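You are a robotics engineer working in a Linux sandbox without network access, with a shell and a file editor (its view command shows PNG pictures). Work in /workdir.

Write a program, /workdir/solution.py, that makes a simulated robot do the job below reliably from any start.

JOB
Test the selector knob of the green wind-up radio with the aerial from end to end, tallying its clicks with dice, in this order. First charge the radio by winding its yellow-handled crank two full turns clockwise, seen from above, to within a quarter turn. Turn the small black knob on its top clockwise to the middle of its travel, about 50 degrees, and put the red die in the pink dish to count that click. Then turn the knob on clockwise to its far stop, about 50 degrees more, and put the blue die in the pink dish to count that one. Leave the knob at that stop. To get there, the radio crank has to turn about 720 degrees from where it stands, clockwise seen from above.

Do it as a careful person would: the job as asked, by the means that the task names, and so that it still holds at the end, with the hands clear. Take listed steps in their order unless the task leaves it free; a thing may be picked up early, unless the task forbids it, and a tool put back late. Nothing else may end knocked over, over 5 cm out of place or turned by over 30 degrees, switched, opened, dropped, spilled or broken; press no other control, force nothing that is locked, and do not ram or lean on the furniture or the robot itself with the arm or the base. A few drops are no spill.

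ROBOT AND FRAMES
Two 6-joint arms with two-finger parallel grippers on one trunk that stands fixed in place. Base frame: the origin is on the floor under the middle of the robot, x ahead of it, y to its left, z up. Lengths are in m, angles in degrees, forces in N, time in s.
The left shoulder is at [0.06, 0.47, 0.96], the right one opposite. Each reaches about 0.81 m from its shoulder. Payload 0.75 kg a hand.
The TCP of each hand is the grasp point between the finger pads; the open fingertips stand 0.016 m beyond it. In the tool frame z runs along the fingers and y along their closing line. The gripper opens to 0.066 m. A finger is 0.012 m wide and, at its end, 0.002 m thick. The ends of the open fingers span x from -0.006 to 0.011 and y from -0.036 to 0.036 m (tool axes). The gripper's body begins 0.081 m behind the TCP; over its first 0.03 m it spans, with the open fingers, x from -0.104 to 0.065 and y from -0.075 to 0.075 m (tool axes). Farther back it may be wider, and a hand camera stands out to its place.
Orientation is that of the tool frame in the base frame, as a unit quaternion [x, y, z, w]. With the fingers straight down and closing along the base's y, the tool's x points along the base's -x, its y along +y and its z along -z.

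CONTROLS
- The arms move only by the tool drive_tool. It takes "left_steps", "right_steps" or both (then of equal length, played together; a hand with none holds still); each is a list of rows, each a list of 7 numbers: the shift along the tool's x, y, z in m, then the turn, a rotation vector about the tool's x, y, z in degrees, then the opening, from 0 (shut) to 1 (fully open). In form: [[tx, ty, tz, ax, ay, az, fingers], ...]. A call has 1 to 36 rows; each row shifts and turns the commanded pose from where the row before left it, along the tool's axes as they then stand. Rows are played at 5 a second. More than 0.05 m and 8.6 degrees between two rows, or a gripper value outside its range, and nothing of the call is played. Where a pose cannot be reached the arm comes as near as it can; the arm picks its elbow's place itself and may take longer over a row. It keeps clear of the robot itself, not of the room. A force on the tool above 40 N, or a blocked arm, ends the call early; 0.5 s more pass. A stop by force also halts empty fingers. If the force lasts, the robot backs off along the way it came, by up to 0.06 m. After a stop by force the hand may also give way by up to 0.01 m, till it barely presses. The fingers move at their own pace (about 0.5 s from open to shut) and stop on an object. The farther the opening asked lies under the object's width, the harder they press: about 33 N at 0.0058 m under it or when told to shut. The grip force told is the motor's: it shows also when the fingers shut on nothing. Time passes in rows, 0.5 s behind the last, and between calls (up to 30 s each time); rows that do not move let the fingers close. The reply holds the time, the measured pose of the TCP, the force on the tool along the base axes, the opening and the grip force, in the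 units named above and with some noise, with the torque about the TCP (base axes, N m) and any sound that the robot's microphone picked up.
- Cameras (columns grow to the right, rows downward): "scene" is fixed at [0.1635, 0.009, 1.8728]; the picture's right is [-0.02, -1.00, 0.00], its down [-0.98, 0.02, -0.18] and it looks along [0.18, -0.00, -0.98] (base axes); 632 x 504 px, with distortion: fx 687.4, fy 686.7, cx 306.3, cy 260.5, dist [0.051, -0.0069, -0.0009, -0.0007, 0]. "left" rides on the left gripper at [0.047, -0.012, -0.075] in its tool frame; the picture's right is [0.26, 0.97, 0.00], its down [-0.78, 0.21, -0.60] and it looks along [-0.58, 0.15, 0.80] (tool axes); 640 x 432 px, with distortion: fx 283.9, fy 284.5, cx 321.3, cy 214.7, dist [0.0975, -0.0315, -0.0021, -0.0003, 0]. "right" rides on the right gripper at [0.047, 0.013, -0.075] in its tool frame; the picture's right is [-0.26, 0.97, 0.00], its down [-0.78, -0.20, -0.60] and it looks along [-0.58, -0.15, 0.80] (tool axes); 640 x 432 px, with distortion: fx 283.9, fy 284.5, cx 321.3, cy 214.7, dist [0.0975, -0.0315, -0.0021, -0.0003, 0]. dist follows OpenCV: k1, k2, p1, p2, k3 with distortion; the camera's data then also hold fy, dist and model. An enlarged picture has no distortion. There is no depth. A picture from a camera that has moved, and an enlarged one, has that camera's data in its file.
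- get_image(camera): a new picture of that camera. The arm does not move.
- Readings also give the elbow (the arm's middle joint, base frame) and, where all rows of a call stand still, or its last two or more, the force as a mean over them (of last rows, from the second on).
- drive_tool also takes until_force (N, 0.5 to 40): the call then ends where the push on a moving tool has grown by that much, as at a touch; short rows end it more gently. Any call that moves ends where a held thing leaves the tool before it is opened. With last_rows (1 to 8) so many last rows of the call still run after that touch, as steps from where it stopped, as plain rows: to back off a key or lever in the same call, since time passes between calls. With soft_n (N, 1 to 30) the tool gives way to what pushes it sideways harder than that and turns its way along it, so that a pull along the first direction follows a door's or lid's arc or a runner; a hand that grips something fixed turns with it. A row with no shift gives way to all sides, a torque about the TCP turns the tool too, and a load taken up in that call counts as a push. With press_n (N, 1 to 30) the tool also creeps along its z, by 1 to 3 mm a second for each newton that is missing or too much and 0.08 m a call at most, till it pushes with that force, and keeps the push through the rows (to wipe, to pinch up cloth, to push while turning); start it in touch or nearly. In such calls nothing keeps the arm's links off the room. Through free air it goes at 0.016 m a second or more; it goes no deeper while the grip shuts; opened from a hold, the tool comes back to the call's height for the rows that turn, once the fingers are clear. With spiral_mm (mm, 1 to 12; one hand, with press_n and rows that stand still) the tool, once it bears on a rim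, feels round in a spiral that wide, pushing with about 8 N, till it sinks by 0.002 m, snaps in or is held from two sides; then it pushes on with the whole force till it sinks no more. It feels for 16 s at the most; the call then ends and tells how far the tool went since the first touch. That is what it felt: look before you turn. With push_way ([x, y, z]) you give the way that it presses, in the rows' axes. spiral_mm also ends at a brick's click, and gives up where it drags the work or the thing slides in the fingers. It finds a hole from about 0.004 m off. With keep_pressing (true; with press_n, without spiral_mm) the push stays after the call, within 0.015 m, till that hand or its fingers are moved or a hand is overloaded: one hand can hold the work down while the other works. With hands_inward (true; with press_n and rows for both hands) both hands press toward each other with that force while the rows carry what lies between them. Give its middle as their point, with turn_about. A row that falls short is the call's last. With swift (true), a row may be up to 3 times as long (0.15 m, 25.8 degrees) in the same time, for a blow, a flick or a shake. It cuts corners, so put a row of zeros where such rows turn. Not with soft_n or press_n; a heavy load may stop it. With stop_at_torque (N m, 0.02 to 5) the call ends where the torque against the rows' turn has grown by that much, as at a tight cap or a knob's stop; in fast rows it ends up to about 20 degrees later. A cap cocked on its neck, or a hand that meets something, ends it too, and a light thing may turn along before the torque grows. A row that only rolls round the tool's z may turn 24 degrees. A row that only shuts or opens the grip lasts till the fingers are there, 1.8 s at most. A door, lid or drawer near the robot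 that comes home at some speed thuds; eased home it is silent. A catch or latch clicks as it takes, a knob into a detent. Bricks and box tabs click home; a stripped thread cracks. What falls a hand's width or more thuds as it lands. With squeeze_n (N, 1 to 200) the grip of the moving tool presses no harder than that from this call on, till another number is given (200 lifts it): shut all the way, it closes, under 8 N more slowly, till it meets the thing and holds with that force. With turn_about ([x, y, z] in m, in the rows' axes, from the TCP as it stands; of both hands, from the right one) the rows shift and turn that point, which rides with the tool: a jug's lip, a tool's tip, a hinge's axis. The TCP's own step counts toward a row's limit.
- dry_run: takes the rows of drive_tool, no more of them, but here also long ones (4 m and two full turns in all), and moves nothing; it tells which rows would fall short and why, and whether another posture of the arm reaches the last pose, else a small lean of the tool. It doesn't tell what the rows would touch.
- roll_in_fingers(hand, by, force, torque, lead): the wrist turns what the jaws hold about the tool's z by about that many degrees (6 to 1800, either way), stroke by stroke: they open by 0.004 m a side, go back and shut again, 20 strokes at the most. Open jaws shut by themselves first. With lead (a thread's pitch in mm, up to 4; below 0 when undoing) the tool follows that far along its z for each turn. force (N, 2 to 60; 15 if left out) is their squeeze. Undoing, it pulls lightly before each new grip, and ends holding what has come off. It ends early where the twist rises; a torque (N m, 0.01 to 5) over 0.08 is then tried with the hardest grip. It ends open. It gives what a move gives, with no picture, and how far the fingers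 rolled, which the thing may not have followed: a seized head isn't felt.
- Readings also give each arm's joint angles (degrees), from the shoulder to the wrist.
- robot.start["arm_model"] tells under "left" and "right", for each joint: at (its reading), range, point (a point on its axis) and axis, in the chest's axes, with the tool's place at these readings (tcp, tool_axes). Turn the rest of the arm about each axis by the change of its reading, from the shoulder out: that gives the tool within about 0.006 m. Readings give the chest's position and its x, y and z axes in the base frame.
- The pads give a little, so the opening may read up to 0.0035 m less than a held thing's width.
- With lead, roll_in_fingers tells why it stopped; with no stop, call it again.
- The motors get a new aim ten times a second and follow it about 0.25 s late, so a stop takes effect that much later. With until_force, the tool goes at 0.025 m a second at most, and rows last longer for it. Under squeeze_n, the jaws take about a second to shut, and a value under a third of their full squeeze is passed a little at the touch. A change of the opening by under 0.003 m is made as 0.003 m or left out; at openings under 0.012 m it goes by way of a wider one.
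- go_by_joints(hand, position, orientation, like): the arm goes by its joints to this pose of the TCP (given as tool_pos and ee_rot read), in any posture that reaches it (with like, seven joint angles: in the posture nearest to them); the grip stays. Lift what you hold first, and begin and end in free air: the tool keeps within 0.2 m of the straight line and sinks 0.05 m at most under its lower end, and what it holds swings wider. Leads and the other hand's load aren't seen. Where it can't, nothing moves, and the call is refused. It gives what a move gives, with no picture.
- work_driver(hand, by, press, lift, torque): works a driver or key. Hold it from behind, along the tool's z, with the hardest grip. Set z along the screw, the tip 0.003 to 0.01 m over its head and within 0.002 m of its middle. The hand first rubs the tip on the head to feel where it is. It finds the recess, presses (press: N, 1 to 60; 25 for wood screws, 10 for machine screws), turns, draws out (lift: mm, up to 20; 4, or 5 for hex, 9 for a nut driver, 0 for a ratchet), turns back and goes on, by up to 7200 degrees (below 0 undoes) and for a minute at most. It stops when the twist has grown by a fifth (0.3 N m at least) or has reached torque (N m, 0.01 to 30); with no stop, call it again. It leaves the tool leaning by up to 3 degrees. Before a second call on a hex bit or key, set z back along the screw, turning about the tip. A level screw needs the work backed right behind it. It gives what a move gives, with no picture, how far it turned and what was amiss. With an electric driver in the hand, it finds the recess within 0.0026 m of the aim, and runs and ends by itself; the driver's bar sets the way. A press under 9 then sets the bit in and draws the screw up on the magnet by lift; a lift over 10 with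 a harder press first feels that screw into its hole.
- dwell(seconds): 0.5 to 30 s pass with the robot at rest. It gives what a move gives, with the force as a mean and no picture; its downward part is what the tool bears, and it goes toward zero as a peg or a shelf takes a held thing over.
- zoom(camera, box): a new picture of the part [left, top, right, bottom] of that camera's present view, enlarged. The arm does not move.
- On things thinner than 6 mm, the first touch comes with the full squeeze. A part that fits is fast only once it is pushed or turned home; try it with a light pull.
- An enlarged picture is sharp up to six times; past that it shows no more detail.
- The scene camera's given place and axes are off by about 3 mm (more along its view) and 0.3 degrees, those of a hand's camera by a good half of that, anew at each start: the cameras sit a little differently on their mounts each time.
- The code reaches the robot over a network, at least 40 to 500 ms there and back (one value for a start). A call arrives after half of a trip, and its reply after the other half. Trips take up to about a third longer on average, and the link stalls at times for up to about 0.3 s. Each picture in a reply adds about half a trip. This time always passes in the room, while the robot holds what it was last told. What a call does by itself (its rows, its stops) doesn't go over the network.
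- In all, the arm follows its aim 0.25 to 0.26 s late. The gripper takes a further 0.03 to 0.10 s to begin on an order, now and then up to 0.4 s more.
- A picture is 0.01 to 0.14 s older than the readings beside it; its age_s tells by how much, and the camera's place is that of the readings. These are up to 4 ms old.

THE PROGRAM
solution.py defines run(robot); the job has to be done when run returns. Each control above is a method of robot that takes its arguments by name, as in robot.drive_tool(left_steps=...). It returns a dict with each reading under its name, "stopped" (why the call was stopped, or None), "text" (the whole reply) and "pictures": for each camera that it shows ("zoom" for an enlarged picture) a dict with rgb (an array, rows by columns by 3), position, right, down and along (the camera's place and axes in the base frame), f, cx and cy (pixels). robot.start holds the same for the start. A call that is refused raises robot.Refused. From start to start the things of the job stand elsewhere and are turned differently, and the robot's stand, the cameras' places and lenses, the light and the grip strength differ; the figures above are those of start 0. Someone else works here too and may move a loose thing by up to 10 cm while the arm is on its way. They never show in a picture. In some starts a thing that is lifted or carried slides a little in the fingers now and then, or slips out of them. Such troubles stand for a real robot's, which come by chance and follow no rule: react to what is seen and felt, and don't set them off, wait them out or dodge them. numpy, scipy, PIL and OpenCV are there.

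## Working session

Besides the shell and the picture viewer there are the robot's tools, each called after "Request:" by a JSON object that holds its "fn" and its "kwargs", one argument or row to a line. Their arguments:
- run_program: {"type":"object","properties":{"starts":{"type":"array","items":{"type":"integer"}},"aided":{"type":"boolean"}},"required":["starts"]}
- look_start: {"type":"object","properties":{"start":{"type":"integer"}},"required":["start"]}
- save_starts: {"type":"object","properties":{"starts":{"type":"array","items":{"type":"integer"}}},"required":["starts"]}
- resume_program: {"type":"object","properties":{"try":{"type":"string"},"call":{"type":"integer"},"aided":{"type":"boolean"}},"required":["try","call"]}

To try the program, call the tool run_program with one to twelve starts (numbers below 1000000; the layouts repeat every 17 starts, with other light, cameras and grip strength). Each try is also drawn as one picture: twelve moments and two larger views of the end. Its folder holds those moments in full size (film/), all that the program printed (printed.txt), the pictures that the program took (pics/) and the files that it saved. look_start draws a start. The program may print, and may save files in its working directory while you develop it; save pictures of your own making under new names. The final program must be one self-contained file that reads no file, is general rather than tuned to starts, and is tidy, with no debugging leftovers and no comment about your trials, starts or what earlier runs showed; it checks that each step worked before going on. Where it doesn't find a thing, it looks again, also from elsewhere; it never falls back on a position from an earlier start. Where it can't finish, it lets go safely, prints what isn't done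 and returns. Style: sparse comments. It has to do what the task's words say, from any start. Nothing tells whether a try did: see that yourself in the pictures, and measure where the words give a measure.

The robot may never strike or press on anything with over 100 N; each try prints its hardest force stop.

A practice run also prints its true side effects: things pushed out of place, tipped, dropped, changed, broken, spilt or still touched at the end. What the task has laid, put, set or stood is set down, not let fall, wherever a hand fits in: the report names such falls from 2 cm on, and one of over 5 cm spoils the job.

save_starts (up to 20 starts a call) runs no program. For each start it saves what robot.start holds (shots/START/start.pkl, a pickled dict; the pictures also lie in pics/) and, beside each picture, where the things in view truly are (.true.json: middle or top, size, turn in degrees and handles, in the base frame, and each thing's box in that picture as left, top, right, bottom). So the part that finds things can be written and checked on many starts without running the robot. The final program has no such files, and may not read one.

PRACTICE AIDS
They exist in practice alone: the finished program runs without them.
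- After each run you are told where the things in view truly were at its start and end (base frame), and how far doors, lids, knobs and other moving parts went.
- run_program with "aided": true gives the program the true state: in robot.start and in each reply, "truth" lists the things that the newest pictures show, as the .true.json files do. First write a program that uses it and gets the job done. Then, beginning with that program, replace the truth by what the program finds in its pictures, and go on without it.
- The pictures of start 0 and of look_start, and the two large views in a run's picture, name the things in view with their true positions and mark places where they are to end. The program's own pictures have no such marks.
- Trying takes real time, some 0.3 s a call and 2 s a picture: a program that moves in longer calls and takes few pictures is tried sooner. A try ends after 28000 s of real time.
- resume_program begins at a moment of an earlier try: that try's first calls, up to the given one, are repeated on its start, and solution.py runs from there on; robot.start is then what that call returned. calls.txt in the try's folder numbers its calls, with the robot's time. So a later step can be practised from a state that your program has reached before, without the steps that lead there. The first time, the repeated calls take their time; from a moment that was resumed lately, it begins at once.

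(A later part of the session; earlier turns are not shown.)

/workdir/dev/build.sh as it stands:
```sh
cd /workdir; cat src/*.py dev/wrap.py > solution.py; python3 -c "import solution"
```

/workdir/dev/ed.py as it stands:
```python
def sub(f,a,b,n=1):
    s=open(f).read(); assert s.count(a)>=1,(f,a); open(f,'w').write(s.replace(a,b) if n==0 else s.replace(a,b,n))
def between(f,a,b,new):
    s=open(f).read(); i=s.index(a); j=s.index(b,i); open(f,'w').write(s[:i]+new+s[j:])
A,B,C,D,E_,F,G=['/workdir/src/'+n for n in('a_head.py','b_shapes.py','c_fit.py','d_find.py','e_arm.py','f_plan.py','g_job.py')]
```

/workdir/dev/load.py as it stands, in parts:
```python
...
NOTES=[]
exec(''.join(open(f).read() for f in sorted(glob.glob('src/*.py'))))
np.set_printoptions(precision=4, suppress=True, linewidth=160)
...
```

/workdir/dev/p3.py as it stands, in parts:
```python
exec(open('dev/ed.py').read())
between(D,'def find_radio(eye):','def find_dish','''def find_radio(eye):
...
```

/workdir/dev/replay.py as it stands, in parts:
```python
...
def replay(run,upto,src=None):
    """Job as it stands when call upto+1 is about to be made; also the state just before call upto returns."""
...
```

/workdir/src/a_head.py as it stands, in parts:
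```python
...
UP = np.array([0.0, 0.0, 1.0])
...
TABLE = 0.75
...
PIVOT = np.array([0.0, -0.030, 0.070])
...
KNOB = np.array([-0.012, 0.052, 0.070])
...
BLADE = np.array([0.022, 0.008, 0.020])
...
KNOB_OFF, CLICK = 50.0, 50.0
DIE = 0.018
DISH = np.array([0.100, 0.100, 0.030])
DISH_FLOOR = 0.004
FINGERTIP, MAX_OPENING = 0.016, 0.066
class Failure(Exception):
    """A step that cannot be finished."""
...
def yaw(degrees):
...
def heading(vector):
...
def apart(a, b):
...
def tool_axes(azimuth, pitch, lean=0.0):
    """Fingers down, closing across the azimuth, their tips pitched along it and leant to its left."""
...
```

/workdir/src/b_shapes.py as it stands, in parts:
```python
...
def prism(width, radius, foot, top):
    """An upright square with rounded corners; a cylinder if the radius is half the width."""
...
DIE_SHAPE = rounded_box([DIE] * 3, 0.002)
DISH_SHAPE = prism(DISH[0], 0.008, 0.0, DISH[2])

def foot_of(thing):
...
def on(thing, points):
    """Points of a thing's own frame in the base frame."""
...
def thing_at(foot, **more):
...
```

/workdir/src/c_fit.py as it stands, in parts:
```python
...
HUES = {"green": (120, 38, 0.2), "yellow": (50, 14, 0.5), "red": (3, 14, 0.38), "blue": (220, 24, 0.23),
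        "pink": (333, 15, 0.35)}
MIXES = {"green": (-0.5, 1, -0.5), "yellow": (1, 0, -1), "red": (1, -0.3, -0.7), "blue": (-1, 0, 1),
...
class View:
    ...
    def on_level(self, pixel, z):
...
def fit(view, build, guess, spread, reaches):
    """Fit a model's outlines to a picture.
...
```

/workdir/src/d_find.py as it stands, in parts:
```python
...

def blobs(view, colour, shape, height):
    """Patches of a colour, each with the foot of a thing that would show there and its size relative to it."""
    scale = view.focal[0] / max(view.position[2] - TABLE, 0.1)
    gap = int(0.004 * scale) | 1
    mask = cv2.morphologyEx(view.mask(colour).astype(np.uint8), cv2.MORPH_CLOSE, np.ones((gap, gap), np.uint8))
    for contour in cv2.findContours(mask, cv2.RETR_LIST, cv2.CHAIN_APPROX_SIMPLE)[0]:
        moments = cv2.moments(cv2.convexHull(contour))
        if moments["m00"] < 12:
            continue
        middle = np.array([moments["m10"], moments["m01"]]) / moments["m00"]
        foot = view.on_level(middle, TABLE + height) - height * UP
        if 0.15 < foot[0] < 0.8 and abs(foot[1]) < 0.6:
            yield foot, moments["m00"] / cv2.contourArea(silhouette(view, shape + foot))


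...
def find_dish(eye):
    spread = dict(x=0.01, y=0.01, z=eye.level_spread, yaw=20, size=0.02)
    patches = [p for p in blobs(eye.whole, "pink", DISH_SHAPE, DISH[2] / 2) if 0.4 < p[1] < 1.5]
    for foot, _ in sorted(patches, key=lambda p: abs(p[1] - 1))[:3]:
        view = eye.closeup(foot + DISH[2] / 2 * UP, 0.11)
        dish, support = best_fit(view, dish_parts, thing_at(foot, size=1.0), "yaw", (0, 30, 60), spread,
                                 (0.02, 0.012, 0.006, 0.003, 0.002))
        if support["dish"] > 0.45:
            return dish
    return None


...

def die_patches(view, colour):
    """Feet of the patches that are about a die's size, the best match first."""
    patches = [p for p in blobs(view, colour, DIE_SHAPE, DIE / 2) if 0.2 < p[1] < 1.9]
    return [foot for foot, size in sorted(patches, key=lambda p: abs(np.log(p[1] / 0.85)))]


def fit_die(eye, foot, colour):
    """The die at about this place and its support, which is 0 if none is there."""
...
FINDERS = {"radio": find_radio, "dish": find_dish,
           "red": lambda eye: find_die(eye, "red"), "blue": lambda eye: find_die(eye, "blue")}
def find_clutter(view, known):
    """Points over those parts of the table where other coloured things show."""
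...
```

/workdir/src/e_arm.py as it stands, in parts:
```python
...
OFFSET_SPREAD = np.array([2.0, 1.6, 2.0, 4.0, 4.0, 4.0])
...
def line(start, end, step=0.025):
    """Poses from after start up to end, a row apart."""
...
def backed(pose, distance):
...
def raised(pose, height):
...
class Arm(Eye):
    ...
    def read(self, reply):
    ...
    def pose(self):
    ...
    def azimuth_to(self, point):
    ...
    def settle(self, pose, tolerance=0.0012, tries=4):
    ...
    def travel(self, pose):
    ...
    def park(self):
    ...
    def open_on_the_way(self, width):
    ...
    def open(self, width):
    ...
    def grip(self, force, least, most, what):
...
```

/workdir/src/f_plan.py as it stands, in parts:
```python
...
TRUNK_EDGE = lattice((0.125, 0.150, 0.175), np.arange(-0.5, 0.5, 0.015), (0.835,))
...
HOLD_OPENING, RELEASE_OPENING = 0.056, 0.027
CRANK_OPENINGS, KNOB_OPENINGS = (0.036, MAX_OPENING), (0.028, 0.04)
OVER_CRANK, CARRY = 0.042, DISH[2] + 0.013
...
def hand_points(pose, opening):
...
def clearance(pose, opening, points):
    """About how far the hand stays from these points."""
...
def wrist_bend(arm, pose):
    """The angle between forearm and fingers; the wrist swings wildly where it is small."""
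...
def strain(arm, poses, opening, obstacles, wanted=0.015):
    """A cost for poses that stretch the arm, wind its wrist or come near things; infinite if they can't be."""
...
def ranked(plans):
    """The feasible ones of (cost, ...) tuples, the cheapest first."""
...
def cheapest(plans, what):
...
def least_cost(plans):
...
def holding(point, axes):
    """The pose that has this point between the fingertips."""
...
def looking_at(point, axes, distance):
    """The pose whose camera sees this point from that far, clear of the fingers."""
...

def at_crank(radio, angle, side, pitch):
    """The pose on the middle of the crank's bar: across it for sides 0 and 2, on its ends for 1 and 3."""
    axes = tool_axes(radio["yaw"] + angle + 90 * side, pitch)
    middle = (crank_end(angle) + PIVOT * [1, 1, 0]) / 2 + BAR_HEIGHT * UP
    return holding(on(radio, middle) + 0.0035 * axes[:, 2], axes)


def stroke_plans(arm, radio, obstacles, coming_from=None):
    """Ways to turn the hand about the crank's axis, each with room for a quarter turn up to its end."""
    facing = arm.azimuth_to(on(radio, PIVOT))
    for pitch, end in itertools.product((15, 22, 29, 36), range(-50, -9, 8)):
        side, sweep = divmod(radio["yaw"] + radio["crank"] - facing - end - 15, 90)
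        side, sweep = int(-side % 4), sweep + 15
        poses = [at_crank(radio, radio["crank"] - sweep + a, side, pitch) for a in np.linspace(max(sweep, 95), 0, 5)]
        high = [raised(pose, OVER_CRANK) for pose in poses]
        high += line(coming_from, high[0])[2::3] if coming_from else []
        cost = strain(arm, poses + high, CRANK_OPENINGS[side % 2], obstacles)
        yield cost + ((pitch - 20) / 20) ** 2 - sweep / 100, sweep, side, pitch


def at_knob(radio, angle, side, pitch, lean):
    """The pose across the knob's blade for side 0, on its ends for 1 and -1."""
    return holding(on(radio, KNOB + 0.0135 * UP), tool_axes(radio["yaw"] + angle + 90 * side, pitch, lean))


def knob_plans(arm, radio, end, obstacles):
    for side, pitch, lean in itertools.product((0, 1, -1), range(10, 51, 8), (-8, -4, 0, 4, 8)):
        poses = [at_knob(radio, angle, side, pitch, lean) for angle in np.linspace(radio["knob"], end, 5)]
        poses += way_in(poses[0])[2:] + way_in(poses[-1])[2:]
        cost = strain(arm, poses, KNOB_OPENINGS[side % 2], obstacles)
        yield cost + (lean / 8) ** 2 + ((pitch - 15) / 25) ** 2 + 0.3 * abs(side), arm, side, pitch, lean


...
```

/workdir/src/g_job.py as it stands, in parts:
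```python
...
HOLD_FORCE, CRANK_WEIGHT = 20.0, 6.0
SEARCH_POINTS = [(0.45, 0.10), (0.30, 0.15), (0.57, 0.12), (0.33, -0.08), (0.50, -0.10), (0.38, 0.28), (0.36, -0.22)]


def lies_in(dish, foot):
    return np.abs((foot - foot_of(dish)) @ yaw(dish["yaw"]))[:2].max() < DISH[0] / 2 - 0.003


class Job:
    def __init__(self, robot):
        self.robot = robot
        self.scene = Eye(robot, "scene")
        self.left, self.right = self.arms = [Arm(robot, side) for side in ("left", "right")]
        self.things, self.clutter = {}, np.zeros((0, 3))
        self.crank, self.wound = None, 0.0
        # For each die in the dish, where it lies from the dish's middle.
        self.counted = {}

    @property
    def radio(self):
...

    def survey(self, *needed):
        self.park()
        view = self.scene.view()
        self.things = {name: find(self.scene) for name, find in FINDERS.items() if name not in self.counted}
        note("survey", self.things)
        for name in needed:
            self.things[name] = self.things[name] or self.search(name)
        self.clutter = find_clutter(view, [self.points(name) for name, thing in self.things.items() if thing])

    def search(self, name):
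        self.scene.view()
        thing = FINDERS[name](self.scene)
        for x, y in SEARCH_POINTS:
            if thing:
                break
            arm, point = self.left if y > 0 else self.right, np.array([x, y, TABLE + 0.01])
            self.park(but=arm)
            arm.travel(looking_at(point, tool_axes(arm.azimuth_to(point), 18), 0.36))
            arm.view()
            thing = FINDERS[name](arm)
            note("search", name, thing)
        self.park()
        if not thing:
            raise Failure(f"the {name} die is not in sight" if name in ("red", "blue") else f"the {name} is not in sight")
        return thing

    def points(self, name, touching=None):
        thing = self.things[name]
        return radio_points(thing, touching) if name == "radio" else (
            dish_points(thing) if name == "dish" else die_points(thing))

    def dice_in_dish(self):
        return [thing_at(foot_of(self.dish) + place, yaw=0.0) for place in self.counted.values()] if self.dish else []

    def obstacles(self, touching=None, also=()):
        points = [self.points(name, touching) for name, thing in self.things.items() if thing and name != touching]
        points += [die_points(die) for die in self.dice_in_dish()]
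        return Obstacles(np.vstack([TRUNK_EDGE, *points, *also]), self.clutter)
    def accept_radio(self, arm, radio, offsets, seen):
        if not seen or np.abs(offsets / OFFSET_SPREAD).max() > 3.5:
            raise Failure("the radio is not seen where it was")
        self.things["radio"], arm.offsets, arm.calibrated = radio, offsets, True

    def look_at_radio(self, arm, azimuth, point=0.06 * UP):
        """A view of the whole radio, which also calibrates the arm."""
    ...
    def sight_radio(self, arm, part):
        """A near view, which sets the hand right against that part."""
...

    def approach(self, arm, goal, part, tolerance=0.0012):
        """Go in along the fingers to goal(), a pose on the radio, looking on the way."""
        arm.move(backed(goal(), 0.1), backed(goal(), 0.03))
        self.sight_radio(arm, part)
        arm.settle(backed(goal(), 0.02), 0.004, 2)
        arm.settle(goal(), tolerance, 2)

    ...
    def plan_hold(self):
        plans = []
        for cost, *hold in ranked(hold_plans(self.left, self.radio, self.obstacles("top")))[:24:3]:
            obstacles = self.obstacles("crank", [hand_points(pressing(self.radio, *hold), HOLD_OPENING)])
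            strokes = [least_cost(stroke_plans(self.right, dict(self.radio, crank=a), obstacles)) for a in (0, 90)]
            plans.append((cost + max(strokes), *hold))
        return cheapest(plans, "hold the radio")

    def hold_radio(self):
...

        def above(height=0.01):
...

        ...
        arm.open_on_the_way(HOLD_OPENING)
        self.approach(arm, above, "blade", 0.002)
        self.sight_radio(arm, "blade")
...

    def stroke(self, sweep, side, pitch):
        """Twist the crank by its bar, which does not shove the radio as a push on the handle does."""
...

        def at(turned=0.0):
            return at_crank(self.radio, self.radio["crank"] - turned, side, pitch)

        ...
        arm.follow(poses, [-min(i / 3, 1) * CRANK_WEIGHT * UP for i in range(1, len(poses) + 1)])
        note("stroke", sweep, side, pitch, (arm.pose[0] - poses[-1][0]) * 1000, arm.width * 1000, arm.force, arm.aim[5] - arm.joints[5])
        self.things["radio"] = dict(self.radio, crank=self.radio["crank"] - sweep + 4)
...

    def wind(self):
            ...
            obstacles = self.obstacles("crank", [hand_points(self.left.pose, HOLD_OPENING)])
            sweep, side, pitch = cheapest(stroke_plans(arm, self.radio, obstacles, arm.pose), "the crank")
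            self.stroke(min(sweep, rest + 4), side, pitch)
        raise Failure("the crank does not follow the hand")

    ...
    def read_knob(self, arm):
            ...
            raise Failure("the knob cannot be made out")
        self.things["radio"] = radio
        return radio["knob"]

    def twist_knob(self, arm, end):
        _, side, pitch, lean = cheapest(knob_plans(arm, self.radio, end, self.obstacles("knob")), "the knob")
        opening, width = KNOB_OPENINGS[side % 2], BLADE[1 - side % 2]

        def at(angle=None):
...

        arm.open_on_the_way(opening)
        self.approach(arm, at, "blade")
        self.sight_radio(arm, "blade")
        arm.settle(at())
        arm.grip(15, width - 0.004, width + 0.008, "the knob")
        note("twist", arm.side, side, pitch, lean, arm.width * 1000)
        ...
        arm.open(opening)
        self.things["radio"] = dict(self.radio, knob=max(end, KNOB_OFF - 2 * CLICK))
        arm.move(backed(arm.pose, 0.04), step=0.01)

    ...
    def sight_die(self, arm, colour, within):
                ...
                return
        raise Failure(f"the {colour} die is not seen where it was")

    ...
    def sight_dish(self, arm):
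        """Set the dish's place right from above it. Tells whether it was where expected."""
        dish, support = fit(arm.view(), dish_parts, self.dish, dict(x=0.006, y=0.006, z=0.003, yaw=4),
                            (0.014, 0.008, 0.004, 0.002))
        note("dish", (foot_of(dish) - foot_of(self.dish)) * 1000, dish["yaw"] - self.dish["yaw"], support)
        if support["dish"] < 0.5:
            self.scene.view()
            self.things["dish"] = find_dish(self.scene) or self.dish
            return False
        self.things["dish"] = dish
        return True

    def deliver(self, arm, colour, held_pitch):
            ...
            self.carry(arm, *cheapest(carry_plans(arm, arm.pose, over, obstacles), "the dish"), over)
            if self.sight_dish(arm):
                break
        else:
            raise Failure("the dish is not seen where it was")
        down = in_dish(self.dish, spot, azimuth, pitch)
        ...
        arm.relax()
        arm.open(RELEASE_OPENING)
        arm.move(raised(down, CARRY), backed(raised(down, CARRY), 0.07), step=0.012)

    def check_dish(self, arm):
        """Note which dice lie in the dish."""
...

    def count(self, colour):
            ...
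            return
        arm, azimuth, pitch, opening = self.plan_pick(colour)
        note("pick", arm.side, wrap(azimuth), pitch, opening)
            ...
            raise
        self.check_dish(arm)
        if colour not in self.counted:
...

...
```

View /workdir/dev/s.png

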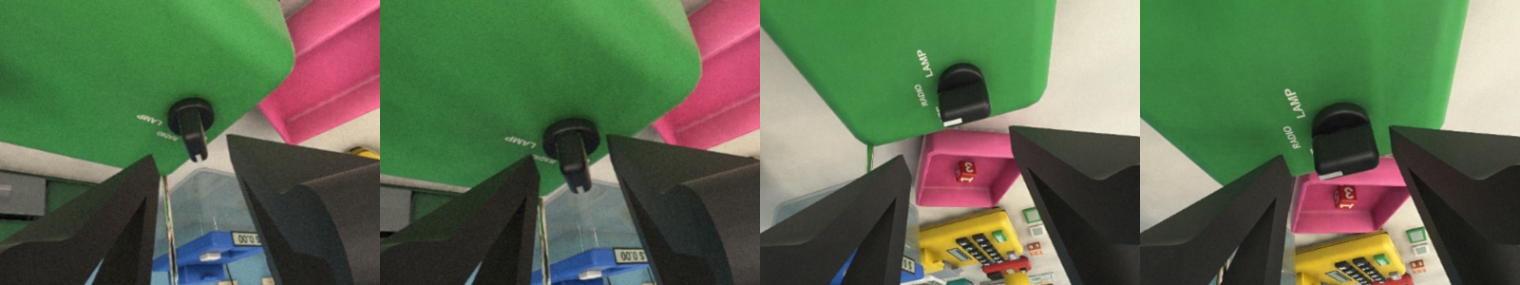

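```bash
cd /workdir && cat > dev/tp2.py <<'EOF'
exec(open('dev/replay.py').read())
import glob,time
job,g,L=replay('runs/016_start5',53)
exec(''.join(open(f).read() for f in sorted(glob.glob('src/*.py'))))
note=lambda *a:None
print(job.radio, job.right.pose[0], heading(job.right.pose[1][:,1])-90)
job.__class__=Job
for a in job.arms: a.__class__=Arm
ob=job.obstacles("crank",[hand_points(job.left.pose,HOLD_OPENING)])
for c in range(0,360,15):
    r=dict(job.radio,crank=c); P=ranked(stroke_plans(job.right,r,ob))
    print(c,len(P),[np.round(p,1).tolist() for p in P[:2]])
print(ranked(stroke_plans(job.right,job.radio,ob))[:3],ranked(stroke_plans(job.right,job.radio,ob,job.right.pose))[:3])
arm=job.right; radio=job.radio
facing = arm.azimuth_to(on(radio, PIVOT)); print('facing',facing,'span',arm.span)
names=['trunk','radio','dish','red','blue','hand']; sets=[TRUNK_EDGE,job.points('radio','crank')]+[job.points(n) for n in('dish','red','blue')]+[hand_points(job.left.pose,HOLD_OPENING)]
for pitch in (15,22,29,36,43):
  for az in range(-60,111,15):
    r=dict(radio,crank=facing+az-radio['yaw']); o=[]
    for side in (0,1):
        r['crank']-=90*side
        p=at_crank(r,r['crank'],side,pitch)
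        o.append(f"{(arm.span-max(np.linalg.norm(backed(q,arm.hand_length)[0]-arm.shoulder) for q in (p,raised(p,OVER_CRANK))))*1000:4.0f} "+' '.join(f'{min(clearance(q,CRANK_OPENINGS[side],s) for q in (p,raised(p,OVER_CRANK)))*1000:3.0f}' for s in (sets[1],sets[5]))+f' b{wrist_bend(arm,p):3.0f}')
    if az%30==0: print(pitch,az,' | '.join(o))
EOF
python3 dev/tp2.py
```

```text
{'x': np.float64(0.5491998230345341), 'y': np.float64(-0.10508939956982347), 'z': np.float64(0.7531094298025709), 'yaw': np.float64(1.1947343858348802), 'crank': np.float64(-243.84233965385434), 'knob': np.float64(50.910307983604845)} [ 0.53818471 -0.11997129  0.88938237] 26.825333985122498
0 12 [[0.4, 98.8, 1.0, 36.0], [0.6, 98.8, 1.0, 29.0]]
15 13 [[1.7, 15.8, 0.0, 36.0], [1.8, 15.8, 0.0, 29.0]]
30 15 [[1.5, 30.8, 0.0, 36.0], [1.6, 30.8, 0.0, 29.0]]
45 17 [[1.4, 45.8, 0.0, 36.0], [1.5, 45.8, 0.0, 29.0]]
60 17 [[1.2, 60.8, 0.0, 36.0], [1.3, 60.8, 0.0, 29.0]]
75 17 [[1.1, 75.8, 0.0, 36.0], [1.2, 75.8, 0.0, 29.0]]
90 13 [[0.9, 90.8, 0.0, 36.0], [1.0, 90.8, 0.0, 29.0]]
105 5 [[1.8, 97.8, 0.0, 36.0], [2.0, 97.8, 0.0, 29.0]]
120 0 []
135 8 [[3.8, 21.8, 3.0, 36.0], [5.1, 21.8, 3.0, 22.0]]
150 8 [[3.6, 36.8, 3.0, 36.0], [4.9, 36.8, 3.0, 22.0]]
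165 8 [[3.5, 51.8, 3.0, 36.0], [4.8, 51.8, 3.0, 22.0]]
180 8 [[3.3, 66.8, 3.0, 36.0], [4.6, 66.8, 3.0, 22.0]]
195 16 [[1.2, 15.8, 2.0, 29.0], [1.5, 15.8, 2.0, 22.0]]
210 20 [[1.0, 30.8, 2.0, 29.0], [1.3, 30.8, 2.0, 22.0]]
225 15 [[0.9, 45.8, 2.0, 29.0], [1.2, 45.8, 2.0, 22.0]]
240 15 [[0.7, 60.8, 2.0, 29.0], [1.0, 60.8, 2.0, 22.0]]
255 15 [[0.6, 75.8, 2.0, 29.0], [0.9, 75.8, 2.0, 22.0]]
270 19 [[0.4, 90.8, 2.0, 29.0], [0.7, 90.8, 2.0, 22.0]]
285 18 [[0.8, 23.8, 1.0, 36.0], [0.9, 23.8, 1.0, 29.0]]
300 13 [[0.7, 38.8, 1.0, 36.0], [0.7, 38.8, 1.0, 29.0]]
315 13 [[0.5, 53.8, 1.0, 36.0], [0.6, 53.8, 1.0, 29.0]]
330 13 [[0.4, 68.8, 1.0, 36.0], [0.4, 68.8, 1.0, 29.0]]
345 13 [[0.2, 83.8, 1.0, 36.0], [0.3, 83.8, 1.0, 29.0]]
[] []
facing 34.37571372804959 span 0.6058996193177801
15 -60   16  32  23 b 75 |   39  27  17 b 69
15 -30   29  26  15 b 66 |   53  27  32 b 60
15 0   34  34  22 b 62 |   51  26  34 b 58
15 30   29  13  25 b 66 |   34  25  34 b 65
15 60   16  23   2 b 75 |    8  15  20 b 79
15 90   -1  30   3 b 90 |  -19  27  16 b 98
22 -60   28  30   9 b 69 |   51  24  12 b 65
22 -30   51  27  15 b 55 |   74  25  29 b 50
22 0   59  34  25 b 49 |   76  24  34 b 46
22 30   51  23  25 b 55 |   55  24  34 b 54
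22 60   28  24  15 b 69 |   19  26  31 b 73
22 90   -1  28  14 b 92 |  -20  25  29 b 99
29 -60   39  29   9 b 65 |   62  22   9 b 61
29 -30   72  31  15 b 45 |   96  23  27 b 41
29 0   84  33  25 b 36 |  101  23  34 b 33
29 30   72  22  27 b 45 |   76  23  34 b 45
29 60   39  31  20 b 65 |   30  23  34 b 68
29 90   -2  25  26 b 93 |  -22  23  34 b 99
36 -60   50  24   7 b 62 |   72  20   3 b 59
36 -30   92  32  15 b 37 |  116  24  26 b 34
36 0  108  33  27 b 24 |  125  23  34 b 22
36 30   92  24  34 b 37 |   95  23  34 b 38
36 60   50  30  27 b 62 |   39  23  34 b 66
36 90   -3  29  32 b 96 |  -23  22  34 b100
43 -60   59  17   7 b 61 |   80  18   6 b 59
43 -30  110  32  11 b 32 |  134  23  26 b 30
43 0  130  33  27 b 12 |  147  23  34 b 10
43 30  110  23  34 b 32 |  113  23  34 b 34
43 60   59  30  28 b 61 |   47  23  34 b 64
43 90   -5  28  34 b100 |  -25  23  34 b101
```

```bash
cd /workdir && cat > dev/p4.py <<'EOF'
exec(open('dev/ed.py').read())
between(F,'def stroke_plans(','def at_knob','''def stroke_plans(arm, radio, obstacles, coming_from=None):
    """Ways to turn the hand with the crank about its axis, the longer the better."""
    facing = arm.azimuth_to(on(radio, PIVOT))
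    for side, pitch, end in itertools.product(range(4), (22, 29, 36), range(-50, -9, 10)):
        sweep = (radio["yaw"] + radio["crank"] + 90 * side - facing - end) % 360
        if 15 < sweep < 115:
            poses = [at_crank(radio, radio["crank"] - a, side, pitch) for a in np.linspace(0, sweep, 5)]
            high = [raised(pose, OVER_CRANK) for pose in (poses[0], poses[-1])]
            high += line(coming_from, high[0])[2::3] if coming_from else []
            cost = strain(arm, poses + high, CRANK_OPENINGS[side % 2], obstacles)
            yield cost + ((pitch - 20) / 20) ** 2 + 30 / sweep + ((end + 35) / 30) ** 2, sweep, side, pitch


''')
sub(G,'for a in (0, 90)]','for a in (0, 90, 150)]')
sub(G,'strokes = [least_cost(stroke_plans(self.right, dict(self.radio, crank=a), obstacles)) for','strokes = [least_cost(stroke_plans(self.right, dict(self.radio, crank=a), obstacles))\n                       for')
sub(F,'''    return holding(on(radio, KNOB + 0.0135 * UP), tool_axes(radio["yaw"] + angle + 90 * side, pitch, lean))''',
'''    height = 0.012 + 0.004 * np.sin(np.radians(pitch))
    return holding(on(radio, KNOB + height * UP), tool_axes(radio["yaw"] + angle + 90 * side, pitch, lean))''')
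sub(F,'+ 0.3 * abs(side)','+ abs(side)')
sub(G,'opening, width = KNOB_OPENINGS[side % 2], BLADE[1 - side % 2]','opening = KNOB_OPENINGS[side % 2]')
sub(G,'arm.grip(15, width - 0.004, width + 0.008, "the knob")','arm.grip(20, BLADE[1] / 2, BLADE[0] + 0.005, "the knob")')
sub(G,'''        self.approach(arm, at, "blade")
        self.sight_radio(arm, "blade")
        arm.settle(at())
''','''        self.approach(arm, at, "blade")
        self.sight_radio(arm, "blade")
        arm.settle(at(), 0.0018)
''')
sub(G,'def approach(self, arm, goal, part, tolerance=0.0012):','def approach(self, arm, goal, part):')
sub(G,'arm.settle(goal(), tolerance, 2)','arm.settle(goal(), 0.002, 2)')
sub(G,'self.approach(arm, above, "blade", 0.002)','self.approach(arm, above, "blade")')
# dish
sub(C,'"pink": (333, 15, 0.35)','"pink": (337, 19, 0.35)')
sub(B,'DISH_SHAPE = prism(DISH[0], 0.008, 0.0, DISH[2])','DISH_SHAPE = np.vstack([prism(DISH[0] - 0.002, 0.006, 0.0, 0.002), prism(DISH[0], 0.008, 0.027, 0.029)])')
sub(D,'''thing_at(foot, size=1.0), "yaw", (0, 30, 60), spread,
                                 (0.02, 0.012, 0.006, 0.003, 0.002))
        if support["dish"] > 0.45:''','''thing_at(foot, size=1.0), "yaw", range(0, 90, 15), spread,
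                                 (0.02, 0.012, 0.006, 0.004, 0.003, 0.002))
        note("dish", support)
        if support["dish"] > 0.4:''')
EOF
python3 dev/p4.py; python3 dev/tp2.py | head -27; python3 dev/ta.py 020 scene 1 d; python3 dev/ta.py 016 left 0 d
```

```text
{'x': np.float64(0.5491998230345341), 'y': np.float64(-0.10508939956982347), 'z': np.float64(0.7531094298025709), 'yaw': np.float64(1.1947343858348802), 'crank': np.float64(-243.84233965385434), 'knob': np.float64(50.910307983604845)} [ 0.53818471 -0.11997129  0.88938237] 26.825333985122498
0 18 [[1.7, 96.8, 1.0, 36.0], [1.8, 86.8, 1.0, 36.0]]
15 10 [[4.8, 21.8, 0.0, 36.0], [4.9, 111.8, 1.0, 36.0]]
30 12 [[1.4, 26.8, 0.0, 22.0], [1.5, 26.8, 0.0, 29.0]]
45 15 [[1.0, 41.8, 0.0, 22.0], [1.1, 41.8, 0.0, 29.0]]
60 15 [[0.8, 56.8, 0.0, 22.0], [0.9, 56.8, 0.0, 29.0]]
75 15 [[0.9, 71.8, 0.0, 29.0], [1.1, 71.8, 0.0, 22.0]]
90 15 [[1.4, 86.8, 0.0, 29.0], [1.4, 86.8, 0.0, 36.0]]
105 12 [[3.1, 101.8, 0.0, 36.0], [3.3, 101.8, 0.0, 29.0]]
120 3 [[7.0, 16.8, 3.0, 22.0], [7.1, 16.8, 3.0, 29.0]]
135 6 [[2.8, 21.8, 3.0, 36.0], [4.0, 21.8, 3.0, 22.0]]
150 6 [[2.3, 36.8, 3.0, 36.0], [3.5, 36.8, 3.0, 22.0]]
165 6 [[2.2, 51.8, 3.0, 36.0], [3.4, 51.8, 3.0, 22.0]]
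180 6 [[2.2, 66.8, 3.0, 36.0], [3.5, 66.8, 3.0, 22.0]]
195 9 [[2.6, 81.8, 3.0, 36.0], [4.2, 81.8, 3.0, 29.0]]
210 15 [[1.3, 26.8, 2.0, 22.0], [1.5, 26.8, 2.0, 29.0]]
225 12 [[0.9, 41.8, 2.0, 22.0], [1.1, 41.8, 2.0, 29.0]]
240 12 [[0.7, 56.8, 2.0, 22.0], [0.9, 56.8, 2.0, 29.0]]
255 12 [[0.7, 71.8, 2.0, 22.0], [0.9, 71.8, 2.0, 29.0]]
270 15 [[1.0, 86.8, 2.0, 29.0], [1.1, 86.8, 2.0, 22.0]]
285 18 [[1.6, 21.8, 1.0, 22.0], [1.8, 21.8, 1.0, 29.0]]
300 12 [[1.0, 36.8, 1.0, 22.0], [1.2, 36.8, 1.0, 29.0]]
315 15 [[0.8, 51.8, 1.0, 22.0], [0.9, 41.8, 1.0, 22.0]]
330 15 [[0.7, 56.8, 1.0, 22.0], [0.7, 66.8, 1.0, 22.0]]
345 15 [[0.8, 81.8, 1.0, 29.0], [0.9, 71.8, 1.0, 29.0]]
[] []
facing 34.37571372804959 span 0.6058996193177801
020/1#6s    |dish  -0   7  -0  -0 |red  -1   7  -0   1 |blue  -1   7  -0   0
020/16#6s   |dish   3   2   0   0 |red   3   2  -0   0 |blue   3   3  -0   0
020/19#5s   |dish  13  -1   0  -0 |red   8  -1  -0  -6 |blue   7   1  -0   0
020/2#5s    |dish -15 -17  -2   1 |red  -6 -16  -0   1 |blue  -8 -18   0   1
020/28#7s   |dish   1   1  -0  -0 |red   1   1  -0   1 |blue   1   0  -0   1
020/35#5s   |dish -10  -3  -0   0 |red  -8  -5  -0   0 |blue  -9  -4  -0   2
020/36#6s   |dish   1  -1  -0   0 |red   1   1   0  -0 |blue  -1  -0  -1   1
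020/59#6s   |dish   4   6  -1  -0 |red   6  11   1   0 |blue NONE           
020/61#6s   |dish   0   6  -0   0 |red   0   6  -0   0 |blue   0   5  -0   1
020/62#6s   |dish  -2  -3  -0  -0 |red  -2  -3  -0   0 |blue  -2  -4  -0  -0
020/74#6s   |dish   0  -0  -1   1 |red  -1  -1  -0   1 |blue  -2  -3  -1  -3
020/75#6s   |dish  -2  -2  -0  -0 |red  -3  -3  -0   0 |blue  -2  -3  -0  -1
```

```bash
cd /workdir && cat > dev/p5.py <<'EOF'
exec(open('dev/ed.py').read())
sub(F,'def at_crank(radio, angle, side, pitch):','def at_crank(radio, angle, side, pitch, lean):')
sub(F,'axes = tool_axes(radio["yaw"] + angle + 90 * side, pitch)\n    middle','axes = tool_axes(radio["yaw"] + angle + 90 * side, pitch, lean)\n    middle')
sub(F,'for side, pitch, end in itertools.product(range(4), (22, 29, 36), range(-50, -9, 10)):','grips = [(side, 0) for side in range(4)] + [(0, -9), (2, -9)]\n    for (side, lean), pitch, end in itertools.product(grips, (22, 29, 36), range(-50, 1, 10)):')
sub(F,'if 15 < sweep < 115:','if 15 < sweep < 125:')
sub(F,'radio["crank"] - a, side, pitch) for','radio["crank"] - a, side, pitch, lean) for')
sub(F,'''            yield cost + ((pitch - 20) / 20) ** 2 + 30 / sweep + ((end + 35) / 30) ** 2, sweep, side, pitch''',
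'''            cost += ((pitch - 20) / 20) ** 2 + (lean / 9) ** 2 + ((end + 35) / 30) ** 2
            yield cost + 30 / sweep, sweep, side, pitch, lean''')
sub(G,'def stroke(self, sweep, side, pitch):','def stroke(self, sweep, side, pitch, lean):')
sub(G,'- turned, side, pitch)','- turned, side, pitch, lean)')
sub(G,'''            sweep, side, pitch = cheapest(stroke_plans(arm, self.radio, obstacles, arm.pose), "the crank")
            self.stroke(min(sweep, rest + 4), side, pitch)''','''            sweep, *grip = cheapest(stroke_plans(arm, self.radio, obstacles, arm.pose), "the crank")
            self.stroke(min(sweep, rest + 4), *grip)''')
sub(G,'note("stroke", sweep, side, pitch,','note("stroke", sweep, side, pitch, lean,')
EOF
python3 dev/p5.py; sed -i 's/range(0,360,15)/range(90,150,5)/; /^arm=job.right/,$d' dev/tp2.py; echo 't0=time.time(); print(job.plan_hold(),time.time()-t0)' >> dev/tp2.py; python3 dev/tp2.py
```

```text
{'x': np.float64(0.5491998230345341), 'y': np.float64(-0.10508939956982347), 'z': np.float64(0.7531094298025709), 'yaw': np.float64(1.1947343858348802), 'crank': np.float64(-243.84233965385434), 'knob': np.float64(50.910307983604845)} [ 0.53818471 -0.11997129  0.88938237] 26.825333985122498
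90 36 [[1.4, 86.8, 0.0, 29.0, 0.0], [1.4, 86.8, 0.0, 36.0, 0.0]]
95 36 [[1.7, 91.8, 0.0, 36.0, 0.0], [1.9, 91.8, 0.0, 29.0, 0.0]]
100 36 [[2.3, 96.8, 0.0, 36.0, 0.0], [2.5, 96.8, 0.0, 29.0, 0.0]]
105 36 [[3.1, 101.8, 0.0, 36.0, 0.0], [3.3, 101.8, 0.0, 29.0, 0.0]]
110 30 [[4.2, 106.8, 0.0, 36.0, 0.0], [4.2, 106.8, 0.0, 29.0, 0.0]]
115 15 [[4.9, 81.8, 0.0, 36.0, -9.0], [5.3, 91.8, 0.0, 22.0, -9.0]]
120 15 [[5.8, 96.8, 0.0, 22.0, -9.0], [5.8, 86.8, 0.0, 36.0, -9.0]]
125 15 [[6.4, 101.8, 0.0, 22.0, -9.0], [6.5, 21.8, 3.0, 22.0, 0.0]]
130 12 [[3.2, 16.8, 3.0, 36.0, 0.0], [4.4, 16.8, 3.0, 22.0, 0.0]]
135 9 [[2.8, 21.8, 3.0, 36.0, 0.0], [4.0, 21.8, 3.0, 22.0, 0.0]]
140 9 [[2.5, 26.8, 3.0, 36.0, 0.0], [3.4, 16.8, 3.0, 29.0, 0.0]]
145 9 [[2.4, 31.8, 3.0, 36.0, 0.0], [3.0, 21.8, 3.0, 29.0, 0.0]]
[(np.float64(5.11482032140086), np.float64(82.97668100393093), 0, 36, -9), (np.float64(5.36368172974404), np.float64(92.97668100393093), 0, 22, -9), (np.float64(5.526078926212148), np.float64(92.97668100393093), 0, 29, -9)] [(np.float64(5.11482032140086), np.float64(82.97668100393093), 0, 36, -9), (np.float64(5.36368172974404), np.float64(92.97668100393093), 0, 22, -9), (np.float64(5.526078926212148), np.float64(92.97668100393093), 0, 29, -9)]
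(array([-0.01 ,  0.052,  0.07 ]), np.float64(-73.7790860509114), 57) 1.1439566612243652
```

```bash
cd /workdir && python3 - <<'EOF'
exec(open('dev/load.py').read())
import re
I=lambda v:' '.join(f'{x:4.0f}' for x in v)
for d in sorted(glob.glob('runs/01[56]_*')):
    N=open(d+'/notes.txt').read().split('\n'); L=pickle.load(open(d+'/log.pkl','rb'))
    for k,l in enumerate(N):
        if ' place ' in l:
            dish=[x for x in N[:k] if ' survey ' in x][-1]; y=float(re.search(r'di:\(\S+ \S+ \S+ y(\S+)\)',dish).group(1))
            dl=[x for x in N[:k] if ' dish ' in x][-1]
            spot=np.array([float(v) for v in re.search(r'\[(.*?)\]',l).group(1).split()])
            c=[x for x in N[k:] if ' counted ' in x][0]; n=int(c[1:].split()[0]); T=L[n][2]['truth']
            D=[t for t in T if t['name']=='sweet dish'][0]['centre']
            print(d[5:],'plan',I((yaw(y)@spot)[:2]),'true',[I((np.array(t['centre'])-D)[:2]*1000) for t in T if t['name']=='number die' and apart(np.array(t['centre']),D)<.05],c.split('counted')[1],dl.split('dish')[1], N[k+1].split('down')[1][:18])
EOF
```

```text
015_start0 plan   20   -3 true ['  19   -5']  {re:[14.9 -8.1 4.0]}  [-8.3 -9.4 -3.8] -1.1 {di:0.73}  [-1.0 0.9 -3.5] 1
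015_start0 plan  -20    3 true ['  19   -5', ' -19    1']  {re:[20.6 -7.6 4.0] bl:[-17.0 -1.3 4.0]}  [6.7 -0.3 -3.0] 0.55 {di:0.80}  [-0.6 1.4 -3.0] 1
015_start9 plan    6  -19 true ['   3  -20']  {re:[2.7 -22.1 4.0]}  [-6.4 -3.4 -7.0] -0.11 {di:0.90}  [-1.7 0.9 -2.8] 1
015_start9 plan   -6   19 true ['   3  -20', '  -6   15']  {bl:[-5.5 17.1 4.0]}  [4.8 0.9 -6.7] 0.58 {di:1.00}  [-0.8 -0.8 -1.2] 
016_start1 plan   20   -1 true ['  12   -2']  {re:[27.5 -3.4 4.0]}  [-0.4 -14.2 7.1] 0.31 {di:0.77}  [-0.1 -0.7 -0.6] 
016_start1 plan  -20    1 true ['  12   -2', ' -21    1']  {re:[13.9 -1.0 4.0] bl:[-19.1 1.3 4.0]}  [4.2 -4.8 -2.5] 1.4 {di:0.82}  [-1.0 0.6 -1.2] 1
016_start14 plan    0    0 true ['   1    1']  {re:[2.9 1.1 4.0]}  [0.9 1.4 -4.4] 0.85 {di:0.90}  [-1.0 -0.1 2.3] 1
016_start14 plan  -28   -5 true ['   1    1', ' -25   -4']  {re:[5.5 0.3 4.0] bl:[-19.4 -6.5 4.0]}  [-0.7 3.0 -4.1] 1.1 {di:0.93}  [-0.7 2.7 -3.4] 1
016_start5 plan   19   -7 true ['  23   -8']  {re:[26.8 -9.5 4.0]}  [1.4 -12.4 2.0] -0.44 {di:0.83}  [1.0 0.1 0.7] 17.
016_start5 plan    0    0 true ['  23   -8', '   1   -3']  {re:[33.1 -11.4 4.0] bl:[10.2 -5.7 4.0]}  [-0.7 -11.7 2.0] -0.76 {di:0.97}  [-0.4 -0.8 0.8] 1
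016_start6 plan    8  -18 true ['   7  -16']  {re:[12.0 -21.8 4.0]}  [-2.6 -8.6 1.6] 0.04 {di:0.94}  [0.9 -0.3 -1.0] 1
016_start6 plan  -26   10 true ['   7  -16', ' -29   13']  {re:[11.2 -22.0 4.0] bl:[-24.8 7.4 4.0]}  [-2.2 -10.1 1.6] -1.00 {di:0.78}  [-0.8 0.9 -3.8] 1
016_start8 plan   19   -7 true ['  14   -7']  {re:[13.5 -8.4 4.0]}  [-3.3 -0.8 -4.1] -1.9 {di:0.93}  [-0.1 -0.5 -0.3] 
016_start8 plan  -19    7 true ['  14   -7', ' -21    6']  {re:[13.5 -8.9 4.0] bl:[-19.5 4.6 4.0]}  [-4.1 -2.9 -4.0] -1.7 {di:0.82}  [-0.0 -0.0 -1.7] 
```

```bash
cd /workdir && cat > dev/p6.py <<'EOF'
exec(open('dev/ed.py').read())
between(G,'SEARCH_POINTS =','def lies_in','''SEARCH_POINTS = [(0.42, 0.10), (0.48, -0.10), (0.28, 0.08), (0.55, 0.10), (0.32, -0.12), (0.38, 0.27), (0.52, -0.26),
                 (0.36, -0.30), (0.55, 0.30)]


''')
sub(G,'''        self.crank, self.wound = None, 0.0
        # For each die in the dish, where it lies from the dish's middle.
        self.counted = {}
''','''        self.crank, self.wound, self.knob = None, 0.0, KNOB_OFF
        # Where dice have been put and where they are seen to lie, in relation to the dish's middle.
        self.put, self.counted = {}, {}
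        # Things that a hand's camera did not find where the scene camera showed them.
        self.doubted = set()
''')
between(G,'    def survey(self','    def points(self','''    def survey(self, *needed):
        self.park()
        view = self.scene.view()
        self.things = {name: find(self.scene) for name, find in FINDERS.items() if name not in self.counted}
        note("survey", self.things)
        for name in needed:
            if name in self.doubted or not self.things[name]:
                self.things[name] = self.search(name)
        for thing in filter(None, self.things.values()):
            thing["z"] = TABLE
        self.radio["knob"] = self.knob
        self.clutter = find_clutter(view, [self.points(name) for name, thing in self.things.items() if thing])

    def look_down(self, point, distance):
        """Take a picture of this point with the nearer hand, and return its arm."""
        arm = self.left if point[1] > 0 else self.right
        self.park(but=arm)
        arm.open_on_the_way(MAX_OPENING)
        arm.travel(looking_at(point, tool_axes(arm.azimuth_to(point), 18), distance))
        arm.view()
        return arm

    def search(self, name):
        """Look over the table with the hands' cameras, and once more straight at what they find."""
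        self.doubted.discard(name)
        seen = [foot_of(self.things[name])[:2]] if self.things[name] else []
        for x, y in seen + SEARCH_POINTS:
            thing = thing_at((x, y, TABLE))
            for _ in range(2):
                thing = thing and FINDERS[name](self.look_down(foot_of(thing) + 0.03 * UP, 0.33))
                note("search", name, thing)
            if thing:
                self.park()
                return thing
        raise Failure(f"the {name}{' die' if name in DICE else ''} is not in sight")

''')
sub(G,'''        if not seen or np.abs(offsets / OFFSET_SPREAD).max() > 3.5:
''','''        if not seen or np.abs(offsets / OFFSET_SPREAD).max() > 3.5:
            arm.calibrated = False
''')
sub(G,'''        self.things["radio"] = radio
        return radio["knob"]
''','''        self.things["radio"], self.knob = radio, radio["knob"]
        return self.knob
''')
sub(G,'''        self.things["radio"] = dict(self.radio, knob=max(end, KNOB_OFF - 2 * CLICK))
''','''        self.knob = self.radio["knob"] = max(end, KNOB_OFF - 2 * CLICK)
''')
sub(G,'''        raise Failure(f"the {colour} die is not seen where it was")''','''        self.doubted.add(colour)
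        raise Failure(f"the {colour} die is not seen where it was")''')
sub(G,'''        dish, support = fit(arm.view(), dish_parts, self.dish, dict(x=0.006, y=0.006, z=0.003, yaw=4),
                            (0.014, 0.008, 0.004, 0.002))
        note("dish", (foot_of(dish) - foot_of(self.dish)) * 1000, dish["yaw"] - self.dish["yaw"], support)
        if support["dish"] < 0.5:
            self.scene.view()
            self.things["dish"] = find_dish(self.scene) or self.dish
            return False
        self.things["dish"] = dish
        return True
''','''        dish, support = fit(arm.whole, dish_parts, self.dish, dict(x=0.008, y=0.008, z=0.003, yaw=4),
                            (0.02, 0.014, 0.008, 0.004, 0.002))
        note("dish", (foot_of(dish) - foot_of(self.dish)) * 1000, dish["yaw"] - self.dish["yaw"], support)
        if support["dish"] < 0.5:
            self.scene.view()
            self.things["dish"] = find_dish(self.scene) or find_dish(arm) or self.dish
            return False
        self.things["dish"] = dish
        return True
''')
sub(G,'''            if self.sight_dish(arm):
                break
        else:
''','''            arm.view()
            if self.sight_dish(arm):
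                break
        else:
            self.doubted.add("dish")
''')
sub(G,'''        arm.open(RELEASE_OPENING)
''','''        arm.open(RELEASE_OPENING)
        self.put[colour] = yaw(self.dish["yaw"]) @ spot
''')
between(G,'    def check_dish(self','        arm, azimuth, pitch, opening = self.plan_pick','''    def note_in_dish(self, colour, foot):
        """Where a die was put is known more exactly than where it is seen, if the two agree."""
        seen = (foot - foot_of(self.dish)) * [1, 1, 0]
        put = self.put.get(colour, seen)
        self.counted[colour] = (put if apart(put, seen) < 0.012 else seen) + DISH_FLOOR * UP

    def check_dish(self):
        arm = self.look_down(foot_of(self.dish), 0.27)
        if not self.sight_dish(arm):
            raise Failure("the dish is not seen where it was")
        self.counted = {}
        for colour in DICE:
            for foot in die_patches(arm.whole, colour, self.dish["z"] + DISH_FLOOR):
                if lies_in(self.dish, foot) and fit_die(arm, foot, colour)[1]:
                    note("seen", colour, (foot - foot_of(self.dish)) * 1000)
                    self.note_in_dish(colour, foot)
                    break
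        note("counted", {c: p * 1000 for c, p in self.counted.items()})

    def count(self, colour):
        if colour in self.put and colour not in self.counted:
            self.survey("radio", "dish")
            self.check_dish()
        if colour in self.counted:
            return
        self.survey("radio", "dish", *(die for die in DICE if die not in self.counted))
        if lies_in(self.dish, foot_of(self.things[colour])):
            return self.note_in_dish(colour, foot_of(self.things[colour]))
''')
sub(G,'self.check_dish(arm)','self.check_dish()')
sub(A,'DIE = 0.018\n','DIE, DICE = 0.018, ("red", "blue")\n')
sub(D,'def blobs(view, colour, shape, height):','def blobs(view, colour, shape, height, level=TABLE):')
sub(D,'foot = view.on_level(middle, TABLE + height)','foot = view.on_level(middle, level + height)')
sub(D,'def die_patches(view, colour):','def die_patches(view, colour, level=TABLE):')
sub(D,'blobs(view, colour, DIE_SHAPE, DIE / 2) if','blobs(view, colour, DIE_SHAPE, DIE / 2, level) if')
EOF
python3 dev/p6.py && cat > dev/tl.py <<'EOF'
exec(open('dev/replay.py').read())
import glob,time,re,copy
from multiprocessing import Pool
def one(run):
    out=[]
    N=open(run+'/notes.txt').read().split('\n')
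    for l in [l for l in N if ' look ' in l][:2]:
        n=int(l[1:].split()[0]); side=l.split()[2]
        job,g,L=replay(run,n); G={}
        exec(''.join(open(f).read() for f in sorted(glob.glob('src/*.py'))),G); G['note']=lambda *a:None
        job.__class__=G['Job']; arm=getattr(job,side); arm.__class__=G['Arm']
        class R:
            def get_image(s,camera): return L[n][2]
        arm.robot=R(); arm.travel=lambda p:None; r0=dict(job.radio); res=''
        for d in (0.012,0.025):
          for a in range(0,360,60):
            arm.offsets=np.zeros(6); arm.calibrated=False; arm.mounts=[]
            job.things['radio']=dict(r0,x=r0['x']+d*np.cos(np.radians(a)),y=r0['y']+d*np.sin(np.radians(a)))
            try: job.look_at_radio(arm,0); res+='.'
            except G['Failure']: res+='X'
          res+=' '
        out.append(f'{run} {side} {res}')
    return '\n'.join(out)
with Pool(2) as p: print('\n'.join(p.map(one,[f'runs/016_start{s}' for s in (5,6,8,14)]+['runs/015_start0','runs/015_start9'])))
EOF
export OMP_NUM_THREADS=1 OPENBLAS_NUM_THREADS=1; time python3 dev/tl.py
```

```text
runs/016_start5 left ...... ..XX.. 
runs/016_start5 right ...... X..... 
runs/016_start6 left ...... ...... 
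runs/016_start6 right ...... ...... 
runs/016_start8 left ...... ...... 
runs/016_start8 right ...... ...... 
runs/016_start14 left ...... .....X 
runs/016_start14 right ...... ...... 
runs/015_start0 left ...... ...... 
runs/015_start0 right ...... ...... 
runs/015_start9 left ...... ...... 
runs/015_start9 right ...... ...... 
real	0m32.821s
user	1m1.828s
sys	0m1.418s
```

```bash
cd /workdir && python3 - <<'EOF'
exec(open('dev/ed.py').read())
sub(G,'''            arm.calibrated = False
''','''            arm.calibrated = False
            self.doubted.add("radio")
''')
EOF
sh dev/build.sh
```

```text
(no output)
```

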